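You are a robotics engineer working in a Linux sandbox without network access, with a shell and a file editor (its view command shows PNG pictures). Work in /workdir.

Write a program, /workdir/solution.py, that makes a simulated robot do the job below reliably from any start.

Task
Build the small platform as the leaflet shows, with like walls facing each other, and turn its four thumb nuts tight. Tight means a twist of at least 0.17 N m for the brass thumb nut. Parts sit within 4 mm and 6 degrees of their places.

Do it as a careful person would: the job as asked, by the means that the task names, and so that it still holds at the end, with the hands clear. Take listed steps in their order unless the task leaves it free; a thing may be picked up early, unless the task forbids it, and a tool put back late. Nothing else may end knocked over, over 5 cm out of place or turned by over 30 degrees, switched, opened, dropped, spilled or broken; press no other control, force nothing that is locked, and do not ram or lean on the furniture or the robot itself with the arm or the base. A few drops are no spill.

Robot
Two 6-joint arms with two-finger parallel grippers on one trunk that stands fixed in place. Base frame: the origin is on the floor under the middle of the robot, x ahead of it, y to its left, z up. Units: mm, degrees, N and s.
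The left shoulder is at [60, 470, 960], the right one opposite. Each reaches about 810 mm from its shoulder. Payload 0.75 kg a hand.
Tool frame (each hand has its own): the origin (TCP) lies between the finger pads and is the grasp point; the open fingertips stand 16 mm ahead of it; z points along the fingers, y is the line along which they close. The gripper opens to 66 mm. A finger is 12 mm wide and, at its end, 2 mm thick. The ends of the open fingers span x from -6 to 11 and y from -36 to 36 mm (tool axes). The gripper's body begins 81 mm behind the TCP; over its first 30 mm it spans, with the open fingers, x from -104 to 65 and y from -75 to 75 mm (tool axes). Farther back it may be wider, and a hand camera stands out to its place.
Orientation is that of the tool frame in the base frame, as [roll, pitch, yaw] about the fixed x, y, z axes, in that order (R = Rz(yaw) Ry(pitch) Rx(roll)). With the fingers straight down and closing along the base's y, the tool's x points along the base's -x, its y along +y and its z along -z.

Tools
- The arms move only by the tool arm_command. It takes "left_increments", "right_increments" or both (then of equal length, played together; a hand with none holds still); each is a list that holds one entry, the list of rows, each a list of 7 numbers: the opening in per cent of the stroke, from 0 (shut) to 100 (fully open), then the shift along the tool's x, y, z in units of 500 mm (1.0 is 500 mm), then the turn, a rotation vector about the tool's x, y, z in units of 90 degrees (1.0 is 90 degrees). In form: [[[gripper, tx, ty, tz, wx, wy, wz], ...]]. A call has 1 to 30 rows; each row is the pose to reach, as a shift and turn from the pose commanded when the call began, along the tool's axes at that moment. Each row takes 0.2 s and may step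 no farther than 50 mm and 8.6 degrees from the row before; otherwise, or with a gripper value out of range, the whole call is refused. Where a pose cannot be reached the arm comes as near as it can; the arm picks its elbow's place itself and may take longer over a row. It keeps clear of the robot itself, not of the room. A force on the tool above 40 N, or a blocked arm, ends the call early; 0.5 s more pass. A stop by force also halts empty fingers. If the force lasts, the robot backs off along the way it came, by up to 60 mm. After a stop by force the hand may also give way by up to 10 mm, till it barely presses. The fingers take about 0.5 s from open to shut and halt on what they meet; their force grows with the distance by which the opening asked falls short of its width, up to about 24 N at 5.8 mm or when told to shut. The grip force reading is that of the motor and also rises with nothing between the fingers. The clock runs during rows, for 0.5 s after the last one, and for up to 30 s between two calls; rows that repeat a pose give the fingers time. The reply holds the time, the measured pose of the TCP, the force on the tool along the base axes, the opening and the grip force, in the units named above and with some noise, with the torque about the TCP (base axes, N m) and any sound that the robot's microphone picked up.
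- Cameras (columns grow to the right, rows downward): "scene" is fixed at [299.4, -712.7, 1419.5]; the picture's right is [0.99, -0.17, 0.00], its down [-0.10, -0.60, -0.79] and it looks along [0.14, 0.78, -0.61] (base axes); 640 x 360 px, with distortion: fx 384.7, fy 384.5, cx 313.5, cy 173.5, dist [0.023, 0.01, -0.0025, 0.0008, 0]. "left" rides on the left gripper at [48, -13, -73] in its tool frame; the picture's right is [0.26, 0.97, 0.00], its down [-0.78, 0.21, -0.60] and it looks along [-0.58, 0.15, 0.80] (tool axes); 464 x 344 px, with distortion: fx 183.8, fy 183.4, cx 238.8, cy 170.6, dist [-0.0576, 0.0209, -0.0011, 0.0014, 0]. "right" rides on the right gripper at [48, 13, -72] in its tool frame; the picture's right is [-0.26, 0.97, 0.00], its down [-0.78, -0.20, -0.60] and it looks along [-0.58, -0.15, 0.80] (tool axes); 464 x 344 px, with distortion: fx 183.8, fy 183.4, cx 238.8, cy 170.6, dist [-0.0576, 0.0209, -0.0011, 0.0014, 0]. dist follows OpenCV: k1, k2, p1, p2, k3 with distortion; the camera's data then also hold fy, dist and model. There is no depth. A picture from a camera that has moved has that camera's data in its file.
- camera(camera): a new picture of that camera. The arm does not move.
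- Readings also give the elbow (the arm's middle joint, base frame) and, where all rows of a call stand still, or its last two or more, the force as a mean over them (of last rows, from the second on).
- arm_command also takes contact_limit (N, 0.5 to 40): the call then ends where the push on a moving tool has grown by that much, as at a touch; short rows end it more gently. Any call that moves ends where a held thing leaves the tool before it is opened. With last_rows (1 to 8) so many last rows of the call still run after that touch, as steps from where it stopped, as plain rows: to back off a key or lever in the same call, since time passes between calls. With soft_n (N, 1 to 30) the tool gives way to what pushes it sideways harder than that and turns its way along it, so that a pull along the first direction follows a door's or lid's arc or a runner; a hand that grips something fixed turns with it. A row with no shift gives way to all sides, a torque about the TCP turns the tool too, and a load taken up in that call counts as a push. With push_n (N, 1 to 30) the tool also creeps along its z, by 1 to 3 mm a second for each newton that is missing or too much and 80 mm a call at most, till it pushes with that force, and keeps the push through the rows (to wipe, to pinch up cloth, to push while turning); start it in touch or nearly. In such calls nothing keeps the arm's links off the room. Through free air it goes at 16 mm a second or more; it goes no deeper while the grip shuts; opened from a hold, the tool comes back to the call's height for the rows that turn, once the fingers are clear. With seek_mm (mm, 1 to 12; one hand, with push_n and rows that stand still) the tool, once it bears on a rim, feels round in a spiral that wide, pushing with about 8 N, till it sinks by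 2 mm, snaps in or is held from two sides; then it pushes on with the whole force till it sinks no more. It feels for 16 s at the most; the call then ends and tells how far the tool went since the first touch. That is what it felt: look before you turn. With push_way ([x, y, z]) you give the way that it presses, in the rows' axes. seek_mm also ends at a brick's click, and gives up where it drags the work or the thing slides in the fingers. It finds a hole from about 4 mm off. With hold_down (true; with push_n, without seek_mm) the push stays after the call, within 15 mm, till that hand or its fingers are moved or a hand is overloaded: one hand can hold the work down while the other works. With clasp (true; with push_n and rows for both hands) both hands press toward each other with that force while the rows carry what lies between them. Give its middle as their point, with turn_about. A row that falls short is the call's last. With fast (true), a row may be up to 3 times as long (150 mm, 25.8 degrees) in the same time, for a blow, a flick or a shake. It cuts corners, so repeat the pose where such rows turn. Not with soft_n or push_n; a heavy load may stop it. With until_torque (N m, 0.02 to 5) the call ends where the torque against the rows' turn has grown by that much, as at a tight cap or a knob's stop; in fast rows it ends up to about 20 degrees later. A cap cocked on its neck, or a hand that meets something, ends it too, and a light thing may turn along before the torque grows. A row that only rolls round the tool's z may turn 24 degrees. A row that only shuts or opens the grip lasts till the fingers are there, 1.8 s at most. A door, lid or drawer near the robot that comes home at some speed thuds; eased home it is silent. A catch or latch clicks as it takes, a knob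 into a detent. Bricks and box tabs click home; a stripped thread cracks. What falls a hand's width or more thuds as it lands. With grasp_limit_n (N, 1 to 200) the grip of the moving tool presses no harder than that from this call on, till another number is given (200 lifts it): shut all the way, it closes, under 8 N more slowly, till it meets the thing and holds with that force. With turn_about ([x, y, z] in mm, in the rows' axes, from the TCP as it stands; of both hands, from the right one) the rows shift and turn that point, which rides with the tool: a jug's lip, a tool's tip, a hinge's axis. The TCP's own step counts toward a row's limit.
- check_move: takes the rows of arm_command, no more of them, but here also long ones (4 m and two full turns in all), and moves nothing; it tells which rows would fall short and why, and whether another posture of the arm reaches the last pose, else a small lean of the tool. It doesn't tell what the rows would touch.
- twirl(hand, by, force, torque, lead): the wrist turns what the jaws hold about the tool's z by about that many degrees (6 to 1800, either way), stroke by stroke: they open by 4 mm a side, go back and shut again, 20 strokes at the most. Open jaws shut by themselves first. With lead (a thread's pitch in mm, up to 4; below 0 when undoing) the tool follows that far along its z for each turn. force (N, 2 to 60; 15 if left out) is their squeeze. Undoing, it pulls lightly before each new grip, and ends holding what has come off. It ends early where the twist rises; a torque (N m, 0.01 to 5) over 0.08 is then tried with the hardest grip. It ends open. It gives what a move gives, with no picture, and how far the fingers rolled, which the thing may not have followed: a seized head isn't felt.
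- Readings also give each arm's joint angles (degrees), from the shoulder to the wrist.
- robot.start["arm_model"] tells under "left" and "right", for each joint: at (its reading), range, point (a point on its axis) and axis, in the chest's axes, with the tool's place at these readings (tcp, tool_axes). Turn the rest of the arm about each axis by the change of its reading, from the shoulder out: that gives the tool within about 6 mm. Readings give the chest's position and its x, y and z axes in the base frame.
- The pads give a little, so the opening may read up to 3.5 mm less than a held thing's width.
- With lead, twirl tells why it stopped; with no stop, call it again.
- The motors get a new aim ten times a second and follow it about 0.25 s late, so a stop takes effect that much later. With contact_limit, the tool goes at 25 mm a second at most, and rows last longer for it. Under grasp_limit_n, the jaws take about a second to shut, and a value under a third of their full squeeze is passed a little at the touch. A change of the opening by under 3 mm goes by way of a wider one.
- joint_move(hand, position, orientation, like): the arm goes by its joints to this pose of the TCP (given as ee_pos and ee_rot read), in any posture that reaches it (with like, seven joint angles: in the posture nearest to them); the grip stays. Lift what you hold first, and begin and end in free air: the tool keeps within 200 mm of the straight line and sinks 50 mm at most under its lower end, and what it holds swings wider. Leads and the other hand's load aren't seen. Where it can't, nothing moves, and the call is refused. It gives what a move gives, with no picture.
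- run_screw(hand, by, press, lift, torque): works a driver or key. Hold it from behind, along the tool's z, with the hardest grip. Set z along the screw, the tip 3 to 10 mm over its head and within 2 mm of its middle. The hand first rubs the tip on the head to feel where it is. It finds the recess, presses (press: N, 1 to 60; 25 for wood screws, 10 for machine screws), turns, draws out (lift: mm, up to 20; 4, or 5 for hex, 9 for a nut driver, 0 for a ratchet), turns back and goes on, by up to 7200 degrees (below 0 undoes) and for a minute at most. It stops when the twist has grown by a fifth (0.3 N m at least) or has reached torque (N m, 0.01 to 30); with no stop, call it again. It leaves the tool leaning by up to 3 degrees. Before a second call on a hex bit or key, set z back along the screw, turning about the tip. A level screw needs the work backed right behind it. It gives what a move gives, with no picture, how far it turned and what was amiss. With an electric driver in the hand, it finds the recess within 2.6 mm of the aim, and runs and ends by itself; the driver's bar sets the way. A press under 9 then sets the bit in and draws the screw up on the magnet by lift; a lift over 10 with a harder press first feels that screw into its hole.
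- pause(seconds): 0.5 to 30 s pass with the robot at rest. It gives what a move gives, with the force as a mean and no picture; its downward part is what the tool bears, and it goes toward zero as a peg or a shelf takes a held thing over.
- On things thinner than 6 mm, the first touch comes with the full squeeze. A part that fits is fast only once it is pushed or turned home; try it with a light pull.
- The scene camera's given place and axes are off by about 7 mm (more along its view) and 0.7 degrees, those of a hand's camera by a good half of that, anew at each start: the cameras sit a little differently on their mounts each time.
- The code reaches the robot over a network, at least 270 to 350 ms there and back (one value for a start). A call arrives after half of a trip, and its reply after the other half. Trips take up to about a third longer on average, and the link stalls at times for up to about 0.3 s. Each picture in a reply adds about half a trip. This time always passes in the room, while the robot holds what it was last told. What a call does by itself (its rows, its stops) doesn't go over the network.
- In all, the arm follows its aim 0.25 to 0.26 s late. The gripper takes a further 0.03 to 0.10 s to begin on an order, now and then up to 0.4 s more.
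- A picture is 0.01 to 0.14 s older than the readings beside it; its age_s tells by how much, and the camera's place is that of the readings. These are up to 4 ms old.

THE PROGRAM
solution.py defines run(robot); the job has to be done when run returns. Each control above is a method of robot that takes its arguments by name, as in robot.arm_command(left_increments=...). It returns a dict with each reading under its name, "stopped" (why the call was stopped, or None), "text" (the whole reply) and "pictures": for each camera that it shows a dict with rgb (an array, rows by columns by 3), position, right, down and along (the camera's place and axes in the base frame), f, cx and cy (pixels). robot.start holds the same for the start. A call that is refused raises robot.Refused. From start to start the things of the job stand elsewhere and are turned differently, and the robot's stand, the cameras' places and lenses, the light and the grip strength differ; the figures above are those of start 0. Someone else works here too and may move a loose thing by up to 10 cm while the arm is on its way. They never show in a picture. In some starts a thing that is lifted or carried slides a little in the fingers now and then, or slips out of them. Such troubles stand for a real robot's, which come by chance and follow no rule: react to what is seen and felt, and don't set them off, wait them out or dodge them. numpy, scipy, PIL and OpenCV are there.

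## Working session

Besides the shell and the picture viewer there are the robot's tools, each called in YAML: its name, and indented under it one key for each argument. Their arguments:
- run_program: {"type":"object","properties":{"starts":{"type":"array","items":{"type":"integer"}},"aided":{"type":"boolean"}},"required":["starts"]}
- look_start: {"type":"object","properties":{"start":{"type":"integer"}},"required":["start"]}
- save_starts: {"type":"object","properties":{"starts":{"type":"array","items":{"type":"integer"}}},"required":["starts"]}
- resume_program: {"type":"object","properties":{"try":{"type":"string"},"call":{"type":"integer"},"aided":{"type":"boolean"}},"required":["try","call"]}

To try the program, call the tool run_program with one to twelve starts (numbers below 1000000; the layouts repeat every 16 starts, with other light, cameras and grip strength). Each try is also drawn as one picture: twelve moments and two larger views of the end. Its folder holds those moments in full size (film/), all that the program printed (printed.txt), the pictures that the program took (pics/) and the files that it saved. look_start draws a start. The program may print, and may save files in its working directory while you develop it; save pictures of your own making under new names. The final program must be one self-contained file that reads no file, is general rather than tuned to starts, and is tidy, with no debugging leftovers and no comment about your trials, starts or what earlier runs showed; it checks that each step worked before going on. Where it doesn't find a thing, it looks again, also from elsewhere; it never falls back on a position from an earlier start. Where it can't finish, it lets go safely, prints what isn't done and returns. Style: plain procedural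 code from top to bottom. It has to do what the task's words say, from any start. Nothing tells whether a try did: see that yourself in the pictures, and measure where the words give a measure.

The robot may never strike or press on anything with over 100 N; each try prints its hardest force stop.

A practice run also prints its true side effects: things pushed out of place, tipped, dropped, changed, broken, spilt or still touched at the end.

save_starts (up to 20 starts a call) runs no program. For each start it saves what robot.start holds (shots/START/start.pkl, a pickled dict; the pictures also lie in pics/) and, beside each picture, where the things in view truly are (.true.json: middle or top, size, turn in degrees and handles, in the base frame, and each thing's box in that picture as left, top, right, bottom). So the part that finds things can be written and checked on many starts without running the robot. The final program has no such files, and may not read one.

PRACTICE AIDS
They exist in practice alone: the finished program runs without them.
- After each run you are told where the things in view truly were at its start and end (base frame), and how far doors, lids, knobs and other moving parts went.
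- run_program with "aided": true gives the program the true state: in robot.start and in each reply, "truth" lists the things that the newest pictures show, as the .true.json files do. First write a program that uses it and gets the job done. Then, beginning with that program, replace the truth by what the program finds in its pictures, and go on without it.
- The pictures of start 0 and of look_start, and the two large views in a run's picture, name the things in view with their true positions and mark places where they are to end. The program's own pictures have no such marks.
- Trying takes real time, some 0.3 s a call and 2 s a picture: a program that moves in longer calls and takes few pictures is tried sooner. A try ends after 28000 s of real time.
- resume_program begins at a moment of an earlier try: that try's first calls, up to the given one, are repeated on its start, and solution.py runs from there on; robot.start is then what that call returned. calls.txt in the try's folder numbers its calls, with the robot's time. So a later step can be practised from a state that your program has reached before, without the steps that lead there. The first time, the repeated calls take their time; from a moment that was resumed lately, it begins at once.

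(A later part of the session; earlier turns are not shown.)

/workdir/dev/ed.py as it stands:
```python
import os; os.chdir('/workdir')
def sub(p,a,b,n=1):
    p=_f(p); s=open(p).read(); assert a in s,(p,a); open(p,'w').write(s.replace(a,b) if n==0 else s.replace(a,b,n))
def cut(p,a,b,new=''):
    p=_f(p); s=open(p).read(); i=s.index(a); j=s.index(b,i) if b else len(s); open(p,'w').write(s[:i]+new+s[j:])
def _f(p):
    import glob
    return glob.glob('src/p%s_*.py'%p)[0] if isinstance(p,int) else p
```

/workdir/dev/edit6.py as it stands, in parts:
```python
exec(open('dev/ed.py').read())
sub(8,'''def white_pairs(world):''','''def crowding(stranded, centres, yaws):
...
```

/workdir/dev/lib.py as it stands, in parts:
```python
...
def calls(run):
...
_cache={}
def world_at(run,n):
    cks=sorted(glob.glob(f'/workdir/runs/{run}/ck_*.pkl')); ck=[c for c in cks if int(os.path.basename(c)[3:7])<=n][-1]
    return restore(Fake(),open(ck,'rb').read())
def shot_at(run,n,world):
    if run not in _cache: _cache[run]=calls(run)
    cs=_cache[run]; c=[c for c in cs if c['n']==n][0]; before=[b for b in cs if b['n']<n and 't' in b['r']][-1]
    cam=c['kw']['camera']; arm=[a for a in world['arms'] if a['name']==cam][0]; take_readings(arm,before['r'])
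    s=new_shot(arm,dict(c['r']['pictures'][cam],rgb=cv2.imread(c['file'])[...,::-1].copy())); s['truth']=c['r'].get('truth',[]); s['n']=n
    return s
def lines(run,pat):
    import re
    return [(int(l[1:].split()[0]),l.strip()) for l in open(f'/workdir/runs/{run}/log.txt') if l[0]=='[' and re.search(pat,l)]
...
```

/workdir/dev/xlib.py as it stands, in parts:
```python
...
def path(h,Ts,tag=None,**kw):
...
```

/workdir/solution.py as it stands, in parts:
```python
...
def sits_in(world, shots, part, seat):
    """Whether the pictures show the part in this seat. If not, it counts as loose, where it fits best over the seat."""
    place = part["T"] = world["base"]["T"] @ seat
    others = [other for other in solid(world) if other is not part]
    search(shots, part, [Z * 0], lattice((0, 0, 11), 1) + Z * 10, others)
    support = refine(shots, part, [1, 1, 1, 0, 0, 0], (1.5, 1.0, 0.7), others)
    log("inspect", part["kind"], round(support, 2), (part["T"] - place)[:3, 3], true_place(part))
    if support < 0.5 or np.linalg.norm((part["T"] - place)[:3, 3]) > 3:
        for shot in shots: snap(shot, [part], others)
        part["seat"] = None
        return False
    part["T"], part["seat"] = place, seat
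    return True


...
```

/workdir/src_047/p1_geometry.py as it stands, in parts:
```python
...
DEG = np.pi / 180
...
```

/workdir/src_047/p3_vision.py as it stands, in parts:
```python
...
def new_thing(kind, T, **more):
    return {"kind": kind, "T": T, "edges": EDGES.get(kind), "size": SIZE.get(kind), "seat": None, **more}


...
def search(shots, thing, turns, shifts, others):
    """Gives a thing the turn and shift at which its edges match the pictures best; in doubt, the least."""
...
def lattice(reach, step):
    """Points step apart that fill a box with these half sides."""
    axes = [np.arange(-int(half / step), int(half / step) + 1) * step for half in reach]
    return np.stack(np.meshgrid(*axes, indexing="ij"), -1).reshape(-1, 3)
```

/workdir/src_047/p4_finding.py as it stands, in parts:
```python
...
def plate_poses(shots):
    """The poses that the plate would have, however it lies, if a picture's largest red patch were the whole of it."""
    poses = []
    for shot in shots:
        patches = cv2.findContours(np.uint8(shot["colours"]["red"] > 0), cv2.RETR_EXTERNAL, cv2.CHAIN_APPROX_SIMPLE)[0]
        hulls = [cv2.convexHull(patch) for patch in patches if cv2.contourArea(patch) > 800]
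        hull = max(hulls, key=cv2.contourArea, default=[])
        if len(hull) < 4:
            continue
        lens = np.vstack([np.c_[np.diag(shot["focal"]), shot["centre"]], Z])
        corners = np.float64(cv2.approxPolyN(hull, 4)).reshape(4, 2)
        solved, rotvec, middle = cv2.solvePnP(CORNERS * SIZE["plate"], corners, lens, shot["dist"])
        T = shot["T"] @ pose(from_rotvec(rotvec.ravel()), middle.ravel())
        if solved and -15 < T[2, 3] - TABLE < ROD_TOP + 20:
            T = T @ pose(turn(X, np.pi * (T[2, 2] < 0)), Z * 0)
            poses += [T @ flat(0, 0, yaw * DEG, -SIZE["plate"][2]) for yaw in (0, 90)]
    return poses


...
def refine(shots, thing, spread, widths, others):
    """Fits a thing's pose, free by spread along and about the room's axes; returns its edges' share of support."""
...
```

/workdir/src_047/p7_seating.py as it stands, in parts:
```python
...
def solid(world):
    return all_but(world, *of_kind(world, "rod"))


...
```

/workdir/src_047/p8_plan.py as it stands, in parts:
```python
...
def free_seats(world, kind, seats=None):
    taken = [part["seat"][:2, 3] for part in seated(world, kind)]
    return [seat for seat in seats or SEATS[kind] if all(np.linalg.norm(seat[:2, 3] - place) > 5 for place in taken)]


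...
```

```bash
cd /workdir; cat src/p3_vision.py; cat dev/lib.py
```

```text
# ---------------------------------------------------------------- edge models
# A model is a table of edge points: place, direction, the normals of the two faces that meet there,
# and, for the outline of a round bar, its signed radius (the place is then on the axis).

def straight_edge(a, b, face1, face2, count, radius=0.0, trim=0.0):
    a, b = np.array(a, float), np.array(b, float)
    along = trim + (1 - 2 * trim) * (np.arange(count)[:, None] + 0.5) / count
    return np.hstack([a + along * (b - a), np.tile(np.r_[unit(b - a), face1, face2, radius], (count, 1))])


def round_bar(a, b, radius, count):
    return np.vstack([straight_edge(a, b, Z, Z, count, side * radius) for side in (1, -1)])


def round_edge(centre, radius, count, face, outer=False, undercut=0.0):
    angles = np.arange(count) * 2 * np.pi / count
    out, faces = np.c_[np.cos(angles), np.sin(angles), np.zeros(count)], np.tile(face, (count, 1))
    sides = unit(out - undercut * Z) if outer else faces
    return np.hstack([centre + radius * out, np.cross(Z, out), sides, faces, np.zeros((count, 1))])


def square_edge(centre, half_x, half_y, counts, face, outer=False):
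    corners = centre + CORNERS * [half_x, half_y, 0]
    return np.vstack([straight_edge(corners[k], corners[(k + 1) % 4], out if outer else face, face, counts[k % 2])
                      for k, out in enumerate([Y, -X, -Y, X])])


def block_edges(kind, counts):
    half_x, half_y, height = SIZE[kind]
    uprights = [straight_edge(c * [half_x, half_y, 0], c * [half_x, half_y, 0] + Z * height, c * X, c * Y, counts[2])
                for c in CORNERS]
    return np.vstack([square_edge(Z * height, half_x, half_y, counts, Z, True),
                      square_edge(Z * 0, half_x, half_y, counts, -Z, True)] + uprights)


def moved_edges(edges, T):
    directions = edges[:, 3:12].reshape(-1, 3) @ T[:3, :3].T
    return np.hstack([apply(T, edges[:, :3]), directions.reshape(-1, 9), edges[:, 12:]])


def fourfold(parts):
    return np.vstack([moved_edges(np.vstack(parts), flat(0, 0, k * 90 * DEG, 0)) for k in range(4)])


def post_edges():
    half, slot, floor = 12.4, 3.5, 6.5
    side = [straight_edge([half, half, 0], [half, half, 100], X, Y, 16)]
    side += [straight_edge([half, s * slot, 0], [half, s * slot, 100], X, X, 8) for s in (1, -1)]
    for z, face in ((0, -Z), (100, Z)):
        side.append(straight_edge([floor, -slot, z], [floor, slot, z], face, face, 1))
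        for s in (1, -1):
            side.append(straight_edge([half, s * slot, z], [half, s * half, z], X, face, 3, trim=0.1))
            side.append(straight_edge([half, s * slot, z], [floor, s * slot, z], face, face, 1))
    return np.vstack([fourfold(side), round_edge(Z * 100, 3.6, 8, Z), round_edge(Z * 0, 3.6, 8, -Z)])


def finger_edges(gap):
    edges = []
    for s in (1, -1):
        far_tip, near_tip, far_root, back_tip, back_root = (np.array(
            [[-1.96, 0, 15.9], [8.06, 0, 15.9], [-26.88, 6.98, -55], [8.06, 2.34, 15.9], [17.1, 20.6, -27.5]])
            + Y * gap / 2) * [1, s, 1]
        edges += [straight_edge(far_tip, far_root, -s * Y, -s * Y, 24, trim=0.03),
                  straight_edge(far_tip, near_tip, -s * Y, -s * Y, 4, trim=0.15),
                  straight_edge(back_tip, back_root, X, X, 16, trim=0.05)]
    return np.vstack(edges)


ROD = np.array([ROD_AT, ROD_AT, 0])
EDGES = {
    "base": np.vstack([block_edges("base", (24, 24, 1)),
                       fourfold([square_edge(ROD + Z * BASE_TOP, 13.4, 13.4, (3, 3), Z),
                                 round_bar(ROD + Z * 16, ROD + Z * 110, 3, 14),
                                 round_bar(ROD + Z * 112, ROD + Z * 126, 3, 6)])]),
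    "post": post_edges(),
    "panel": block_edges("panel", (24, 4, 16)),
    "plate": np.vstack([block_edges("plate", (24, 24, 1)), fourfold([round_edge(ROD + Z * 6, 4.3, 10, Z)])]
                       + [square_edge(np.array([0, y, 6]), 20, 12, (7, 5), Z) for y in (26, -26)]),
    "nut": np.vstack([round_edge(Z * 16, 12.1, 24, Z, True), round_edge(Z * 16, 3.35, 10, Z),
                      round_bar(Z * 4.6, Z * 16, 12.1, 4), round_edge(Z * 4.6, 12.1, 24, -Z, True),
                      round_edge(Z * 0, 9, 18, -Z, True, 0.8), round_edge(Z * 0, 3.35, 10, -Z)]),
}
# The hand's camera sees a held panel edge-on, and only its top corners show how deep it sits.
HELD_EDGES = dict(EDGES, panel=np.vstack(
    [block_edges("panel", (24, 4, 12))]
    + [straight_edge([x, -2.5, 95], [x, 2.5, 95], Z, X * np.sign(x), 8, trim=0.1) for x in (60, -60)]
    + [straight_edge([x, y, 95], [x * 0.6, y, 95], Z, Y * np.sign(y), 6) for x in (60, -60) for y in (2.5, -2.5)]
    + [straight_edge([x, y, 95], [x, y, 75], X * np.sign(x), Y * np.sign(y), 4)
       for x in (60, -60) for y in (2.5, -2.5)]))
RACK_SLOTS = [pose(np.eye(3), [0, y, 8]) for y in (-60, -20, 20, 60)]
EMPTY_RACK = np.vstack([square_edge(Z * 30, 50, 85, (12, 20), Z, True)]
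                       + [square_edge(slot[:3, 3] + Z * 22, 50, 3.2, (10, 1), Z) for slot in RACK_SLOTS])
EDGES["rack"] = np.vstack([square_edge(slot[:3, 3] + Z * 95, 60, 2.5, (16, 1), Z) for slot in RACK_SLOTS]
                          + [straight_edge(slot[:3, 3] + [x, 0, 65], slot[:3, 3] + [x, 0, 95], Z, Z, 6)
                             for slot in RACK_SLOTS for x in (60, -60)])
# A finger as two convex pieces, with y counted from its pad.
FINGER_PIECES = [
    np.array([[-2, 0, 16], [8, 0, 16], [-2, 2.4, 16], [8, 2.4, 16],
              [-23, 5.8, -43], [20.3, 5.8, -43], [-23, 27, -43], [20.3, 27, -43]]),
    np.array([[x, y, z] for x, z in ((-23, -42), (20, -40), (26, -45), (29, -52), (26, -62), (24, -85), (-24, -85),
                                     (-28, -58)) for y in (6, 33)])]


def new_thing(kind, T, **more):
    return {"kind": kind, "T": T, "edges": EDGES.get(kind), "size": SIZE.get(kind), "seat": None, **more}


def upside_down(kind):
    return pose(turn(Y, np.pi), Z * SIZE[kind][2])


def on_its_side(kind):
    """The pose of a part that lies with its top towards -x."""
    return pose(turn(Y, -90 * DEG), [SIZE[kind][2] / 2, 0, SIZE[kind][0]])


def middle_of(thing):
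    return apply(thing["T"], Z * thing["size"][2] / 2)


def box_corners(thing):
    floor = CORNERS * thing["size"]
    return np.vstack([floor, floor + Z * thing["size"][2]])


# ---------------------------------------------------------------- pictures

def to_pixels(shot, points):
    """Pixels of points given in the camera's frame."""
    side = np.hypot(points[..., 0], points[..., 1])
    depth = np.maximum(points[..., 2], side / 3 + 1e-6)
    x, y = points[..., 0] / depth, points[..., 1] / depth
    k1, k2, p1, p2, k3 = shot["dist"]
    r = x * x + y * y
    gain = 1 + r * (k1 + r * (k2 + r * k3))
    bent = np.stack([x * gain + 2 * p1 * x * y + p2 * (r + 2 * x * x),
                     y * gain + p1 * (r + 2 * y * y) + 2 * p2 * x * y], -1)
    return bent * shot["focal"] + shot["centre"]


def project(shot, points):
    return to_pixels(shot, apply(inverse(shot["T"]), points))


def sample(image, pixels, *layers):
    """The image's values at the nearest pixels; beyond its border, the border's."""
    cols = np.clip(np.rint(pixels[..., 0]), 0, image.shape[1] - 1).astype(np.intp)
    rows = np.clip(np.rint(pixels[..., 1]), 0, image.shape[0] - 1).astype(np.intp)
    return image[(rows, cols) + layers]


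def place_shot(shot):
    """Sets a picture's camera pose from its arm's calibration."""
    shot["fingers"]["T"] = tool_at(shot["arm"], shot["q"])
    shot["T"] = shot["fingers"]["T"] @ shot["arm"]["mount"]


def mask_fingers(shot):
    """Notes which pixels show the room and not the hand's own fingers."""
    free = np.zeros(shot["rgb"].shape[:2], np.uint8)
    free[1:-25, 1:-1] = 1
    for side in (1, -1):
        for piece in FINGER_PIECES:
            corners = apply(inverse(shot["arm"]["mount"]), (piece + Y * shot["gap"] / 2) * [1, side, 1])
            points = np.linspace(corners[:, None], corners[None], 12).reshape(-1, 3)
            pixels = to_pixels(shot, points[points[:, 2] > 0.5 * np.hypot(points[:, 0], points[:, 1])])
            if len(pixels) > 2:
                cv2.fillConvexPoly(free, cv2.convexHull(np.rint(pixels).astype(np.int32)), 0)
    shot["free"] = cv2.erode(free, np.ones((5, 5), np.uint8)) > 0


def ramp(value, low, high):
    return np.clip((value - low) / (high - low), 0, 1)


def colour_maps(rgb):
    """How much each pixel looks like each material, from -1 (the wooden table) to 1."""
    red, green, blue = np.log(cv2.GaussianBlur(rgb.astype(np.float32), (0, 0), 0.7) + 4).transpose(2, 0, 1)
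    warmth, yellow = red - blue, green - blue
    lit = ramp(green, 3.2, 3.6)
    plate = ramp(red - green, 0.6, 0.9)
    wood = ramp(warmth, 0.25, 0.5) * (1 - plate) * lit
    usual = np.median(yellow[wood > 0.9]) if np.sum(wood > 0.9) > 500 else 0.55
    maps = {"grey": (1 - wood - plate) * lit - wood, "red": 2 * plate - 1,
            "brass": 2 * ramp(yellow - usual, 0.15, 0.35) * (1 - plate) - 1,
            "dull": 2 * np.maximum(ramp(yellow / usual, 0.85, 0.55), 1 - lit) - 1}
    return {name: np.float16(values) for name, values in maps.items()}


def edge_maps(channels):
    """For eight directions, how clear an edge running that way lies at or next to each pixel."""
    dx, dy = (cv2.Sobel(channels, -1, *axis) / 8 for axis in ((1, 0), (0, 1)))
    xx, xy, yy = (np.sum(a * b, 2) / (channels[..., 0] + 0.08) ** 2 for a, b in ((dx, dx), (dx, dy), (dy, dy)))
    maps = []
    for angle in np.arange(8) * np.pi / 8:
        across = xx * np.sin(angle) ** 2 - xy * np.sin(2 * angle) + yy * np.cos(angle) ** 2
        clear = (across / (xx + yy + 1e-9)) ** 3 * across / (across + 0.12 ** 2)
        maps.append(cv2.GaussianBlur(np.uint8(255 * np.clip(clear, 0, 1)), (0, 0), 0.8))
    return np.stack(maps, -1)


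def new_shot(arm, picture):
    rgb = np.asarray(picture["rgb"])
    light = (rgb.astype(np.float32) / 128) ** 2.2  # blur is even in linear light, so edges are located there
    channels = light @ np.array([[0.33, 1.5, 0], [0.34, -1.5, 1.5], [0.33, 0, -1.5]], np.float32)
    channels = cv2.GaussianBlur(channels, (0, 0), 0.6)
    shot = {"arm": arm, "q": arm["q"].copy(), "gap": arm["gap"], "rgb": rgb, "dist": np.array(picture["dist"]),
            "focal": np.array([picture["f"], picture["fy"]]), "centre": np.array([picture["cx"], picture["cy"]]),
            "channels": channels, "edge maps": edge_maps(channels), "colours": colour_maps(rgb),
            "fingers": new_thing("fingers", None, edges=finger_edges(arm["gap"]))}
    place_shot(shot)
    mask_fingers(shot)
    return shot


def take_shot(arm):
    return new_shot(arm, arm["robot"].camera(camera=arm["name"])["pictures"][arm["name"]])


# ---------------------------------------------------------------- fitting models to pictures

def hidden(eye, points, things):
    """Which points lie behind or inside one of the things, seen from the eye."""
    result = np.zeros(len(points), bool)
    for thing in things:
        R = thing["T"][:3, :3]
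        half = np.array(thing["size"]) * ([0.75, 0.75, 0.5] if thing["kind"] == "nut" else [1, 1, 0.5]) - 0.7
        start, way = (eye - middle_of(thing)) @ R, (points - eye) @ R + 1e-9
        a, b = (-half - start) / way, (half - start) / way
        enters, leaves = np.minimum(a, b).max(1), np.maximum(a, b).min(1)
        result |= (enters < leaves) & (enters < 1) & (leaves > 0)
    return result


def seen_edges(shot, thing, others):
    """Places and directions, in the thing's frame, of its edge points that the picture should show."""
    edges, eye = thing["edges"], shot["T"][:3, 3]
    view, way, radius = apply(inverse(thing["T"]), eye) - edges[:, :3], edges[:, 3:6], edges[:, 12:]
    across = view - way * np.sum(view * way, 1, keepdims=True)
    near = np.minimum(abs(radius) / (np.linalg.norm(across, axis=1, keepdims=True) + 1e-6), 1)
    across, view = unit(across), unit(view)
    points = edges[:, :3] + radius * np.sqrt(1 - near ** 2) * np.cross(way, across) + abs(radius) * near * across
    facing = np.maximum(np.sum(view * edges[:, 6:9], 1), np.sum(view * edges[:, 9:12], 1))
    keep = np.where(radius[:, 0] != 0, near[:, 0] < 0.7, facing > 0.06)
    placed = apply(thing["T"], points)
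    if thing is not shot["fingers"]:
        keep &= sample(shot["free"], project(shot, placed))
    if keep.any():
        keep[keep] = ~hidden(eye, placed[keep], others)
    return points[keep], way[keep]


def edges_across(shot, pixels, along, width):
    """Offsets and strengths of the picture's edges on short lines across the model's edges."""
    normals = along[:, ::-1] * [1, -1]
    offsets = np.arange(-int(5 * width) - 4, int(5 * width) + 5) * 0.5
    lines = pixels[:, None] + offsets[None, :, None] * normals[:, None]
    profile = sum(cv2.remap(shot["channels"], (lines + k * along[:, None]).astype(np.float32), None,
                            cv2.INTER_CUBIC, borderMode=cv2.BORDER_REPLICATE) for k in (-1, 0, 1)) / 3
    slope = np.linalg.norm(profile[:, 2:] - profile[:, :-2], axis=2)
    before, here, after = slope[:, :-2], slope[:, 1:-1], slope[:, 2:]
    found = offsets[2:-2] + np.clip(0.25 * (after - before) / np.maximum(2 * here - before - after, 1e-6), -0.25, 0.25)
    contrast = here / (profile[:, 2:-2, 0] + 0.08)
    strength = contrast ** 2 / (contrast ** 2 + 0.1 ** 2) * np.sqrt(np.minimum(contrast / 0.5, 1))
    return normals, found, strength * ((here >= before) & (here > after))


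def fit(pairs, place, spread, widths, others):
    """Adjusts parameters until the models' edges lie on the pictures' edges.

    pairs lists (shot, thing); place(x) sets their poses from the parameters, which are expected within
    spread of zero; widths are the search widths in pixels, round by round. Returns for each pair how many
    edge points found support and how many were in view.
    """
    def relative(u):
        place(u * spread)
        return np.array([(inverse(shot["T"]) @ thing["T"])[:3].ravel() for shot, thing in pairs])

    u = np.zeros(len(spread))
    for width in widths:
        nudged = np.array([relative(u + step) for step in np.eye(len(u)) * 1e-3])
        now = relative(u)
        slopes, found, strength, owner = [], [], [], []
        for k, (shot, thing) in enumerate(pairs):
            points, directions = seen_edges(shot, thing, others)
            if not len(points):
                continue
            M = now[k].reshape(3, 4)
            seen = apply(M, points)
            pixels = to_pixels(shot, seen)
            along = unit(to_pixels(shot, seen + 0.1 * directions @ M[:, :3].T) - pixels)
            normals, offsets, strengths = edges_across(shot, pixels, along, width)
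            rate = np.sum((to_pixels(shot, seen[:, None] + 0.01 * np.eye(3)) - pixels[:, None]) * normals[:, None], 2)
            lever = (rate[:, :, None] * np.c_[points, np.ones(len(points))][:, None]).reshape(-1, 12)
            slopes.append(lever @ (nudged[:, k] - now[k]).T * 1e5)
            found.append(offsets)
            strength.append(strengths)
            owner += [k] * len(points)
        if not owner:
            return np.zeros((len(pairs), 2))
        J, found, strength, change = np.vstack(slopes), np.vstack(found), np.vstack(strength), np.zeros(len(u))
        for _ in range(6):
            weights = strength * np.exp(-0.5 * ((found - (J @ change)[:, None]) / width) ** 2)
            total = weights.sum(1)
            support = total / (total + 0.25)
            weighted = J.T * (support / (4 * width ** 2))
            change = np.linalg.solve(weighted @ J + np.eye(len(u)),
                                     weighted @ ((weights * found).sum(1) / (total + 1e-9)) - u)
        u += change
    place(u * spread)
    return np.c_[np.bincount(owner, support * 1.25, len(pairs)), np.bincount(owner, minlength=len(pairs))]


def share(tally):
    """The share of edge points with support; low where hardly any were in view."""
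    return tally[:, 0].sum() / max(tally[:, 1].sum(), 20)


def edge_clarity(shot, pixels, along):
    """How clear an edge runs through each of these pixels in its direction, from 0 to 1."""
    directions = np.rint(np.arctan2(along[..., 1], along[..., 0]) * 8 / np.pi).astype(int) % 8
    return sample(shot["edge maps"], pixels, directions) / np.float32(255)


def search(shots, thing, turns, shifts, others):
    """Gives a thing the turn and shift at which its edges match the pictures best; in doubt, the least."""
    start, results = thing["T"], []
    reluctance = 0.03 * np.linalg.norm(shifts, axis=1) / (abs(shifts).max() + 1)
    for rotvec in turns:
        thing["T"] = twisted(start, np.r_[0, 0, 0, rotvec], Z * thing["size"][2] / 2)
        total, count = np.zeros(len(shifts)), 15
        for shot in shots:
            points, directions = seen_edges(shot, thing, others)
            stride = 1 + len(points) // 120
            M = inverse(shot["T"]) @ thing["T"]
            seen = apply(M, points[::stride])
            along = to_pixels(shot, seen + 0.1 * directions[::stride] @ M[:3, :3].T) - to_pixels(shot, seen)
            pixels = to_pixels(shot, np.float32(seen + (shifts @ shot["T"][:3, :3])[:, None]))
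            free = sample(shot["free"], pixels) | (thing is shot["fingers"])
            total += np.where(free, edge_clarity(shot, pixels, along), 0.15).sum(1)
            count += len(seen)
        scores = total / count - reluctance
        results.append((scores.max(), shifted(thing["T"], shifts[np.argmax(scores)])))
    thing["T"] = max(results, key=lambda result: result[0])[1]


def lattice(reach, step):
    """Points step apart that fill a box with these half sides."""
    axes = [np.arange(-int(half / step), int(half / step) + 1) * step for half in reach]
    return np.stack(np.meshgrid(*axes, indexing="ij"), -1).reshape(-1, 3)


import os; os.environ['OPENBLAS_NUM_THREADS']='1'
import glob,pickle,json,sys,time
for f in sorted(glob.glob('/workdir/src/p[0-9]*.py'))+['/workdir/dev/dbg.py']: exec(compile(open(f).read(),f,'exec'))
def calls(run):
    out=[]
    with open(f'/workdir/runs/{run}/log.pkl','rb') as f:
        while True:
            try: out.append(pickle.load(f))
            except EOFError: break
    pics=sorted((p for p in glob.glob(f'/workdir/runs/{run}/pics/*.png') if '/000_' not in p),key=lambda p:int(os.path.basename(p).split('_')[0]))
    for c,p in zip([c for c in out if c['name']=='camera'],pics): c['file']=p
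    return out
class Fake:
    Refused=KeyError
    def pause(s,**k): return dict(s.start,stopped=None)
    joint_move=pause
def load(run):
    cs=calls(run); rb=Fake(); rb.start=cs[0]['r']
    arms={n:new_arm(rb,n) for n in('left','right')}; shots=[]; truth={}
    for c in cs:
        if 't' in c['r']:
            for a in arms.values(): take_readings(a,c['r'])
        if c['name']=='camera':
            cam=c['kw']['camera']
            for t in c['r'].get('truth',[]): truth[t['name'],tuple(t['centre'])]=t
            if cam!='scene':
                s=new_shot(arms[cam],dict(c['r']['pictures'][cam],rgb=cv2.imread(c['file'])[...,::-1].copy())); s['tag']=c['tag']; s['file']=c['file']; shots.append(s)
    return list(arms.values()),shots,list(truth.values())
def sheet(name,ims,cols=4):
    H=max(i.shape[0] for i in ims);W=max(i.shape[1] for i in ims); rows=(len(ims)+cols-1)//cols
    o=np.zeros((rows*H,cols*W,3),np.uint8)
    for k,i in enumerate(ims): o[k//cols*H:k//cols*H+i.shape[0],k%cols*W:k%cols*W+i.shape[1]]=i if i.ndim==3 else i[...,None]
    cv2.imwrite('/workdir/v/'+name+'.png',o)
def loadcal(st):
    arms,shots,truth=load('010_start%s'%st); cal,B=pickle.load(open(f'/workdir/runs/010_start{st}/cal.pkl','rb'))
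    for a,(o,s,m) in zip(arms,cal): a.update(offsets=o,shoulder=s,mount=m)
    for s in shots: place_shot(s); mask_fingers(s)
    return arms,shots,truth,new_thing('base',B)
def show(arms):
    for a in arms:
        n=new_arm(a['robot'],a['name']); print('   ',a['name'],a['offsets']/DEG,a['shoulder']-SHOULDER[a['name']],a['mount'][:3,3]-n['mount'][:3,3],to_rotvec(a['mount']@inverse(n['mount']))/DEG)
def series(run,name):
    """commanded joints, read joints, joint torques per call"""
    side=1 if name=='right' else -1; sh=SHOULDER[name]; C=None; out=[]
    for c in calls(run):
        kw,r=c['kw'],c['r']
        if c['name']=='joint_move' and kw['hand']==name: C=pose(Rotation.from_euler('xyz',kw['orientation'],degrees=True).as_matrix(),kw['position'])
        elif name+'_increments' in kw and C is not None:
            row=np.array(kw[name+'_increments'][0][-1]); C=C@pose(from_rotvec(row[4:]*90*DEG),row[1:4]*500)
        if 't' not in r or C is None: continue
        q=np.delete(r[name+'_joint angles'],2)*[side,1,1,side,1,side]*DEG; T=forward(sh,q)
        J=np.array([np.r_[(forward(sh,q+e)[:3,3]-T[:3,3])/1000,to_rotvec(forward(sh,q+e)@inverse(T))] for e in np.eye(6)*1e-5])*1e5
        out.append((backward(sh,C)/DEG,q/DEG,J@np.r_[r[name+'_wrist_force'],r[name+'_ft_torque']]))
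    return [np.array(v) for v in zip(*out)]
def plot(name,panels,W=1500,H=190):
    ims=[]
    for curves in panels:
        im=np.full((H,W,3),255,np.uint8); lo=min(np.min(c) for c in curves); hi=max(np.max(c) for c in curves)+1e-9
        for c,col in zip(curves,[(255,0,0),(0,0,255),(0,160,0),(0,0,0)]):
            p=np.c_[np.linspace(60,W-5,len(c)),H-8-(np.array(c)-lo)/(hi-lo)*(H-16)]; cv2.polylines(im,[p.astype(np.int32)],False,col,1,16)
        cv2.putText(im,'%.2f'%hi,(2,14),0,.45,(0,0,0)); cv2.putText(im,'%.2f'%lo,(2,H-5),0,.45,(0,0,0)); im[-1]=0; ims.append(im)
    sheet(name,ims,1)
_cache={}
def world_at(run,n):
    cks=sorted(glob.glob(f'/workdir/runs/{run}/ck_*.pkl')); ck=[c for c in cks if int(os.path.basename(c)[3:7])<=n][-1]
    return restore(Fake(),open(ck,'rb').read())
def shot_at(run,n,world):
    if run not in _cache: _cache[run]=calls(run)
    cs=_cache[run]; c=[c for c in cs if c['n']==n][0]; before=[b for b in cs if b['n']<n and 't' in b['r']][-1]
    cam=c['kw']['camera']; arm=[a for a in world['arms'] if a['name']==cam][0]; take_readings(arm,before['r'])
    s=new_shot(arm,dict(c['r']['pictures'][cam],rgb=cv2.imread(c['file'])[...,::-1].copy())); s['truth']=c['r'].get('truth',[]); s['n']=n
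    return s
def lines(run,pat):
    import re
    return [(int(l[1:].split()[0]),l.strip()) for l in open(f'/workdir/runs/{run}/log.txt') if l[0]=='[' and re.search(pat,l)]
def to_mine(run):
    """planar rigid map from the true frame to the run's own frame"""
    w=restore(Fake(),open(sorted(glob.glob(f'/workdir/runs/{run}/ck_*'))[0],'rb').read())
    if run not in _cache: _cache[run]=calls(run)
    tr={tuple(t['centre']) for c in _cache[run][:57] for t in c['r'].get('truth',[]) if any(k in t['name'] for k in('post','nut','top plate'))}
    A=np.array(list(tr)); M=np.array([middle_of(t) for t in w['things'] if t['kind'] in('post','nut','plate')])
    B=M[np.argmin(np.linalg.norm(A[:,None]-M,axis=2),1)]; a,b=in_plan(A),in_plan(B); r=np.sum((a-a.mean()).conj()*(b-b.mean())); r/=abs(r); t=b.mean()-r*a.mean()
    return flat(t.real,t.imag,np.angle(r),0)
KEY={'post':'post','panel':'wall','plate':'top plate','nut':'nut','base':'platform base'}
def holds(run,kind):
    """lists of grip-check call numbers, one list per pick"""
    out=[]; cur=None
    for n,l in lines(run,r'\] pick|  grip'):
        if '] pick' in l: cur=[] if l.split()[3]==kind else None; out+=[cur] if cur is not None else []
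        elif cur is not None: cur.append(n)
    return [o for o in out if o]
def true_middle(s,kind,M,near):
    c=apply(M,[t['centre'] for t in s['truth'] if KEY[kind] in t['name']]); return c[np.argmin(np.linalg.norm(c-near,axis=1))]
```

```bash
cd /workdir; cat > dev/k2.py <<'EOF'
exec(open('/workdir/dev/lib.py').read())
def log(*a): pass
def snap(*a): pass
out=[]
for run in sys.argv[1:]:
    cs=calls(run); _cache.clear(); _cache[run]=cs
    for n,l in lines(run,r'\] inspect panel'):
        ns=[c['n'] for c in cs if c['name']=='camera' and n-8<=c['n']<=n and c['kw']['camera']!='scene'][-3:]
        if not os.path.exists(f'/workdir/runs/{run}/ck_{n:04d}_go.pkl'): continue
        w=world_at(run,n); shots=[shot_at(run,k,w) for k in ns]
        for seat in free_seats(w,'panel'):
            part=new_thing('panel',None); place=part['T']=w['base']['T']@seat; others=solid(w)
            search(shots, part, [Z * 0], lattice((0, 0, 11), 1) + Z * 10, others)
            s=refine(shots, part, [1, 1, 1, 0, 0, 0], (1.5, 1.0, 0.7), others)
            out.append((round(s,2),round(np.linalg.norm((part['T']-place)[:3,3]),1)))
out=np.array(sorted(out)); print(len(out),'near:',out[out[:,1]<3][:,0][::-1][:30],(out[:,1]<3).sum()); print('far',out[out[:,1]>=3][:,0][::-1][:10])
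EOF
time python3 dev/k2.py 047_start{17,19,20,22,23,25,26,27} 046_start{16,18,19,24,27,31}
```

```text
84 near: [0.5  0.39 0.38 0.38 0.37 0.35 0.33 0.32 0.31 0.3  0.29 0.28 0.26 0.25 0.25 0.25 0.24 0.23 0.22 0.2  0.2  0.2  0.17 0.16] 24
far [0.52 0.51 0.5  0.49 0.49 0.48 0.47 0.47 0.46 0.45]
real	0m16.256s
user	0m15.305s
sys	0m0.818s
```

```bash
cd /workdir; awk '{n=substr($1,2)+0} n>=59 && n<=92' runs/047_start19/log.txt | grep -v CHECKP | sed 's/np.float64//g; s/  */ /g' | cut -c1-170; grep -l "hand's way" runs/0{28,29,32,33,34,35,36,38,46,47}_start*/log.txt
```

```text
[59 114s] calibrated 0.8200185148107727
[59 114s] hint plate [ 564.4 -403. 756. ] rv[ 0. 0. 167.3] 70 53 87 59
[59 114s] found plate 0.88 [ 564.4 -403. 756. ] rv[ 0. 0. 167.3]
[59 114s] hint rack [404.2 228.4 740. ] rv[ 0. 0. -1.1] 77
[59 114s] found rack 0.78 [404.2 228.4 740. ] rv[ 0. 0. -1.1]
[59 114s] panels [(18.666666666666668), (29.0), (69.0), (73.0)]
[59 114s] hint post [ 344.2 -304.4 740. ] rv[ 0. 0. 11.4] 80
[59 114s] found post 0.81 [ 344.1 -304.4 740. ] rv[ 0. 0. 11.6]
[59 114s] hint post [ 482. -117.2 740. ] rv[ 0. 0. 43.3] 80
[59 114s] found post 0.77 [ 482. -117.2 740. ] rv[ 0. 0. 43.3]
[59 114s] hint post [278.3 -85.1 740. ] rv[ 0. 0. -30.6] 81
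[59 114s] found post 0.8 [278.5 -84.8 740. ] rv[ 0. 0. -30.8]
[59 114s] hint post [ 525.6 -173.1 740. ] rv[0. 0. 3.1] 79
[59 114s] found post 0.8 [ 525.6 -173.1 740. ] rv[0. 0. 3.1]
[59 114s] hint nut [ 635.4 -161.2 740. ] rv[0. 0. 8.4] 84 66 64 59 58 58 60 62 61 62 60 59 63 64
[59 114s] found nut 0.84 [ 635.4 -161.2 740. ] rv[0. 0. 8.4]
[59 114s] hint nut [522.1 153.2 740. ] rv[0. 0. 8.4] 83 64 53 65 59 55 54 56 55 63 63 58 56 59
[59 114s] found nut 0.87 [522. 153.3 740. ] rv[0. 0. 8.4]
[59 114s] hint nut [ 585.8 -193.2 740. ] rv[ 0. 0. -8.4] 81 68 55 57 60 63 61 60 57 65 65 66 60 56
[59 114s] found nut 0.82 [ 585.8 -193.2 740. ] rv[ 0. 0. -8.4]
[59 114s] hint nut [314.3 56.3 740. ] rv[ 0. 0. -8.4] 81 61 54 54 51 50 51 53 48 52 58 56 59 59
[59 114s] found nut 0.82 [314.3 56.2 740. ] rv[ 0. 0. -8.4]
[59 114s] awkward 49.3
[59 114s] pull plan 14.1 [[536.0, 79.0], [345.0, 109.0], [314.0, 122.0]] [355.2 36. 740. ] rv[ 0. 0. 70.5]
[62 151s] pick nut left 0 [314.3 56.1 740. ] rv[ 0. 0. -68.4] 0.85 [ 0.3 -0.5 0. ] rv[0. 0. 0.] T(-4.0 0.6 0.0 y40 t0)
[65 158s] nudge [ 0.24 -0.87 1.42]
[66 159s] shut 22.3 [-0.83 0.28 1.33]
[67 162s] lifted [ 0.43 -0.21 35.13]
[68 162s] grip 0.79 0.82 [-1.8 -0.7 1.2] rv[-0.1 1.4 0.1] gap 22.3 T(-4.0 0.4 1.0 y40 t0)
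[73 171s] grip 0.86 0.86 [ 0.1 0. -0.4] rv[-0. 0.7 -0. ] gap 22.3 T(-3.2 0.2 0.8 y85 t1)
[74 175s] nudge [ 1.76 -0.32 2.2 ]
[75 176s] nudge [-0.09 -0.07 -0.8 ]
[76 179s] down 6 [ 0.98 -0.55 7.68] [0. 1. 1.3]
[77 180s] down -3 [ 1.3 -0.45 0.79] [-0.6 0. 5.5]
[78 180s] grip 0.6 0.68 0.71 [ 3.9 0.2 -2.5] rv[ 0. -9.6 0. ] gap 22.3 T(-1.3 -0.3 -1.8 y85 t2)
[81 186s] put [550. 260. 740.] rv[ 0. 0. -23.3] stands 0.72 [ 1.3 -0. 0. ] rv[0. 0. 0.]
[83 192s] base 136 0.85 [-0.4 0.3 0. ] rv[0. 0. 0.]
[85 197s] nudge [1.52 0.33 2.01]
[86 199s] nudge [ 0.51 1.18 -3.39]
[87 200s] nudge [ 1.76 -1.8 6.29]
[88 201s] nudge [ 0.86 0.33 -3.6 ]
[89 203s] nudge [ 1.68 -1.12 11.79]
[90 204s] TROUBLE something is in the left hand's way
runs/028_start32/log.txt
runs/029_start48/log.txt
runs/038_start0/log.txt
runs/038_start14/log.txt
runs/047_start19/log.txt
```

```bash
cd /workdir; cat > dev/k3.py <<'EOF'
exec(open('/workdir/dev/lib.py').read())
run='047_start19'; w=world_at(run,81); a=w['arms'][0]; print(a['offsets']/DEG,a['shoulder'])
for c in calls(run):
    if 82<=c['n']<=90 and 't' in c['r']:
        r=c['r']; print(c['n'],c['name'],len(c['kw'].get('left_increments',[[]])[0]),r['left_joint angles'],r['left_ee_pos'],r['left_wrist_force'],r['stopped'], r['text'][:0])
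EOF
python3 dev/k3.py; cat runs/0{29,32,35,36,46,47}_start*/log.txt | grep "nudge" | sed 's/[][]/ /g' | awk '{z=$6<0?-$6:$6; h[int(z)]++} END{for(k in h) print k,h[k]}' | sort -n
```

```text
[-0.23  0.4   0.07  0.38  0.43  1.74] [ 59.19 471.25 959.68]
82 arm_command 12 [39.0, 55.8, 0.0, 25.7, 0.9, 88.8, 1.6] [533.7, 82.4, 927.6] [-5.5, 4.8, -1.6] None 
84 arm_command 9 [39.0, 58.6, 0.0, 28.8, 0.7, 83.0, 1.6] [540.0, 78.1, 881.9] [-2.0, 2.2, 0.4] None 
85 arm_command 3 [39.1, 58.9, 0.0, 28.6, 0.6, 83.0, 1.7] [540.5, 77.4, 879.9] [6.1, -5.2, -0.3] None 
86 arm_command 2 [39.1, 58.5, 0.0, 30.4, 0.6, 81.8, 1.7] [539.5, 78.2, 874.5] [7.2, -6.3, 0.0] None 
87 arm_command 2 [39.1, 58.4, 0.0, 28.9, 0.9, 82.5, 1.7] [540.7, 75.4, 884.2] [5.8, -4.8, -0.4] None 
88 arm_command 3 [39.1, 58.5, 0.0, 30.6, 0.6, 81.3, 1.7] [539.8, 77.4, 874.3] [7.9, -6.2, -0.6] None 
89 arm_command 2 [39.1, 58.2, 0.0, 28.2, 0.8, 83.3, 1.6] [540.6, 76.1, 889.7] [-5.1, 4.4, -0.7] None 
90 joint_move 0 [39.1, 58.2, 0.0, 27.8, 0.8, 83.8, 1.6] [540.4, 76.2, 891.9] [0.4, -0.4, -0.2] None 
0 1375
1 1027
2 592
3 212
4 75
5 21
6 9
7 3
8 4
10 1
11 1
12 1
```

```bash
cd /workdir; cat > dev/edit7.py <<'EOF'
exec(open('dev/ed.py').read())
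sub(7,'''    """Whether the pictures show the part in this seat. If not, it counts as loose, where it fits best over the seat."""''',
'''    """Whether the pictures show the part in this seat, where the posts shade a panel's edges. If not, it counts as
    loose, where it fits best over the seat."""''')
sub(7,'''    if support < 0.5 or np.linalg.norm((part["T"] - place)[:3, 3]) > 3:''','''    if support < (0.44 if part["kind"] == "panel" else 0.5) or np.linalg.norm((part["T"] - place)[:3, 3]) > 3:''')
EOF
python3 dev/edit7.py; python3 dev/final.py; tail -45 solution.py; cp solution.py final_b.py; rm -rf src_048; cp -r src src_048
```

```text
unused globals ['run']
UNDEFINED in order {'refusal'}
UNDEFINED in run {'trouble'}
2221 lines
    for rack in of_kind(world, "rack") if loose(world, "panel") else []:
        shots += look_at(world, nearest_free_arm(world, middle_of(rack)), middle_of(rack) + Z * 40, CLOSE_VIEWS)
        follow_rack(world, shots, rack)
    finds = [(seek_again(world, shots, part), part) for kind in SEATS for part in loose(world, kind)]
    unsure = [(support, part) for support, part in finds if support < SURE_FIT and part["kind"] != "panel"]
    world["things"] = all_but(world, *[part for _, part in unsure])
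    take_stock(world, shots, [find for find in unsure if find[0] > FAIR_FIT])


# ---------------------------------------------------------------- from start to end

MOST_SETBACKS = 10  # in a row, without headway


def undone(world):
    """How many things of each sort are still to do."""
    counts = {f"{kind}s to set": count - len(seated(world, kind))
              for kind, count in (("post", 4), ("panel", 4), ("plate", 1), ("nut", 4))}
    counts["nuts to tighten"] = 4 - sum("twist" in nut for nut in seated(world, "nut"))
    return {what: count for what, count in counts.items() if count}


def run(robot):
    world, setbacks = {"arms": [], "things": [], "surveyed": False}, []
    while undone(world) and setbacks.count(undone(world)) < MOST_SETBACKS:
        try:
            free_hands(world)
            if not world["surveyed"]:
                survey(world, robot)
            elif setbacks:
                look_again(world)
            for part in loose(world, "plate") + loose(world, "post") + loose(world, "nut"):
                if not part.get("examined"):
                    examine(world, part)
            while undone(world):
                advance(world)
        except Trouble as trouble:
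            print(f"Setback: {trouble}.")
            setbacks.append(undone(world))
    with suppress(Trouble):
        free_hands(world)
    if undone(world):
        print("Not done:", ", ".join(f"{what}: {count}" for what, count in undone(world).items()))
    else:
        print("Done. Twist on the nuts, N m:", ", ".join(f"{nut['twist']:.2f}" for nut in seated(world, "nut")))
```

```bash
cd /workdir; cat > dev/edit8.py <<'EOF'
exec(open('dev/ed.py').read())
sub(7,'''    """Whether the pictures show the part in this seat, where the posts shade a panel's edges. If not, it counts as
    loose, where it fits best over the seat."""''',
'''    """Whether the pictures show the part in this seat. If not, it counts as loose, where it fits best over the seat.
    A seated panel's edges show less clearly than those of the other parts."""''')
EOF
python3 dev/edit8.py; python3 dev/final.py; cp solution.py final_b.py; rm -rf src_048; cp -r src src_048; grep -n -E "\blog\(|snap\(|checkpoint|trace|true_place|sys\.|open\(|pickle" solution.py; python3 -c "import solution; print('imports ok')"; df -h /workdir | tail -1; du -sh runs
```

```text
unused globals ['run']
UNDEFINED in order {'refusal'}
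UNDEFINED in run {'trouble'}
2221 lines
497:    red, green, blue = np.log(cv2.GaussianBlur(rgb.astype(np.float32), (0, 0), 0.7) + 4).transpose(2, 0, 1)
imports ok
/dev/vda        252G   11G   71G  14% /
9.0G	runs
```

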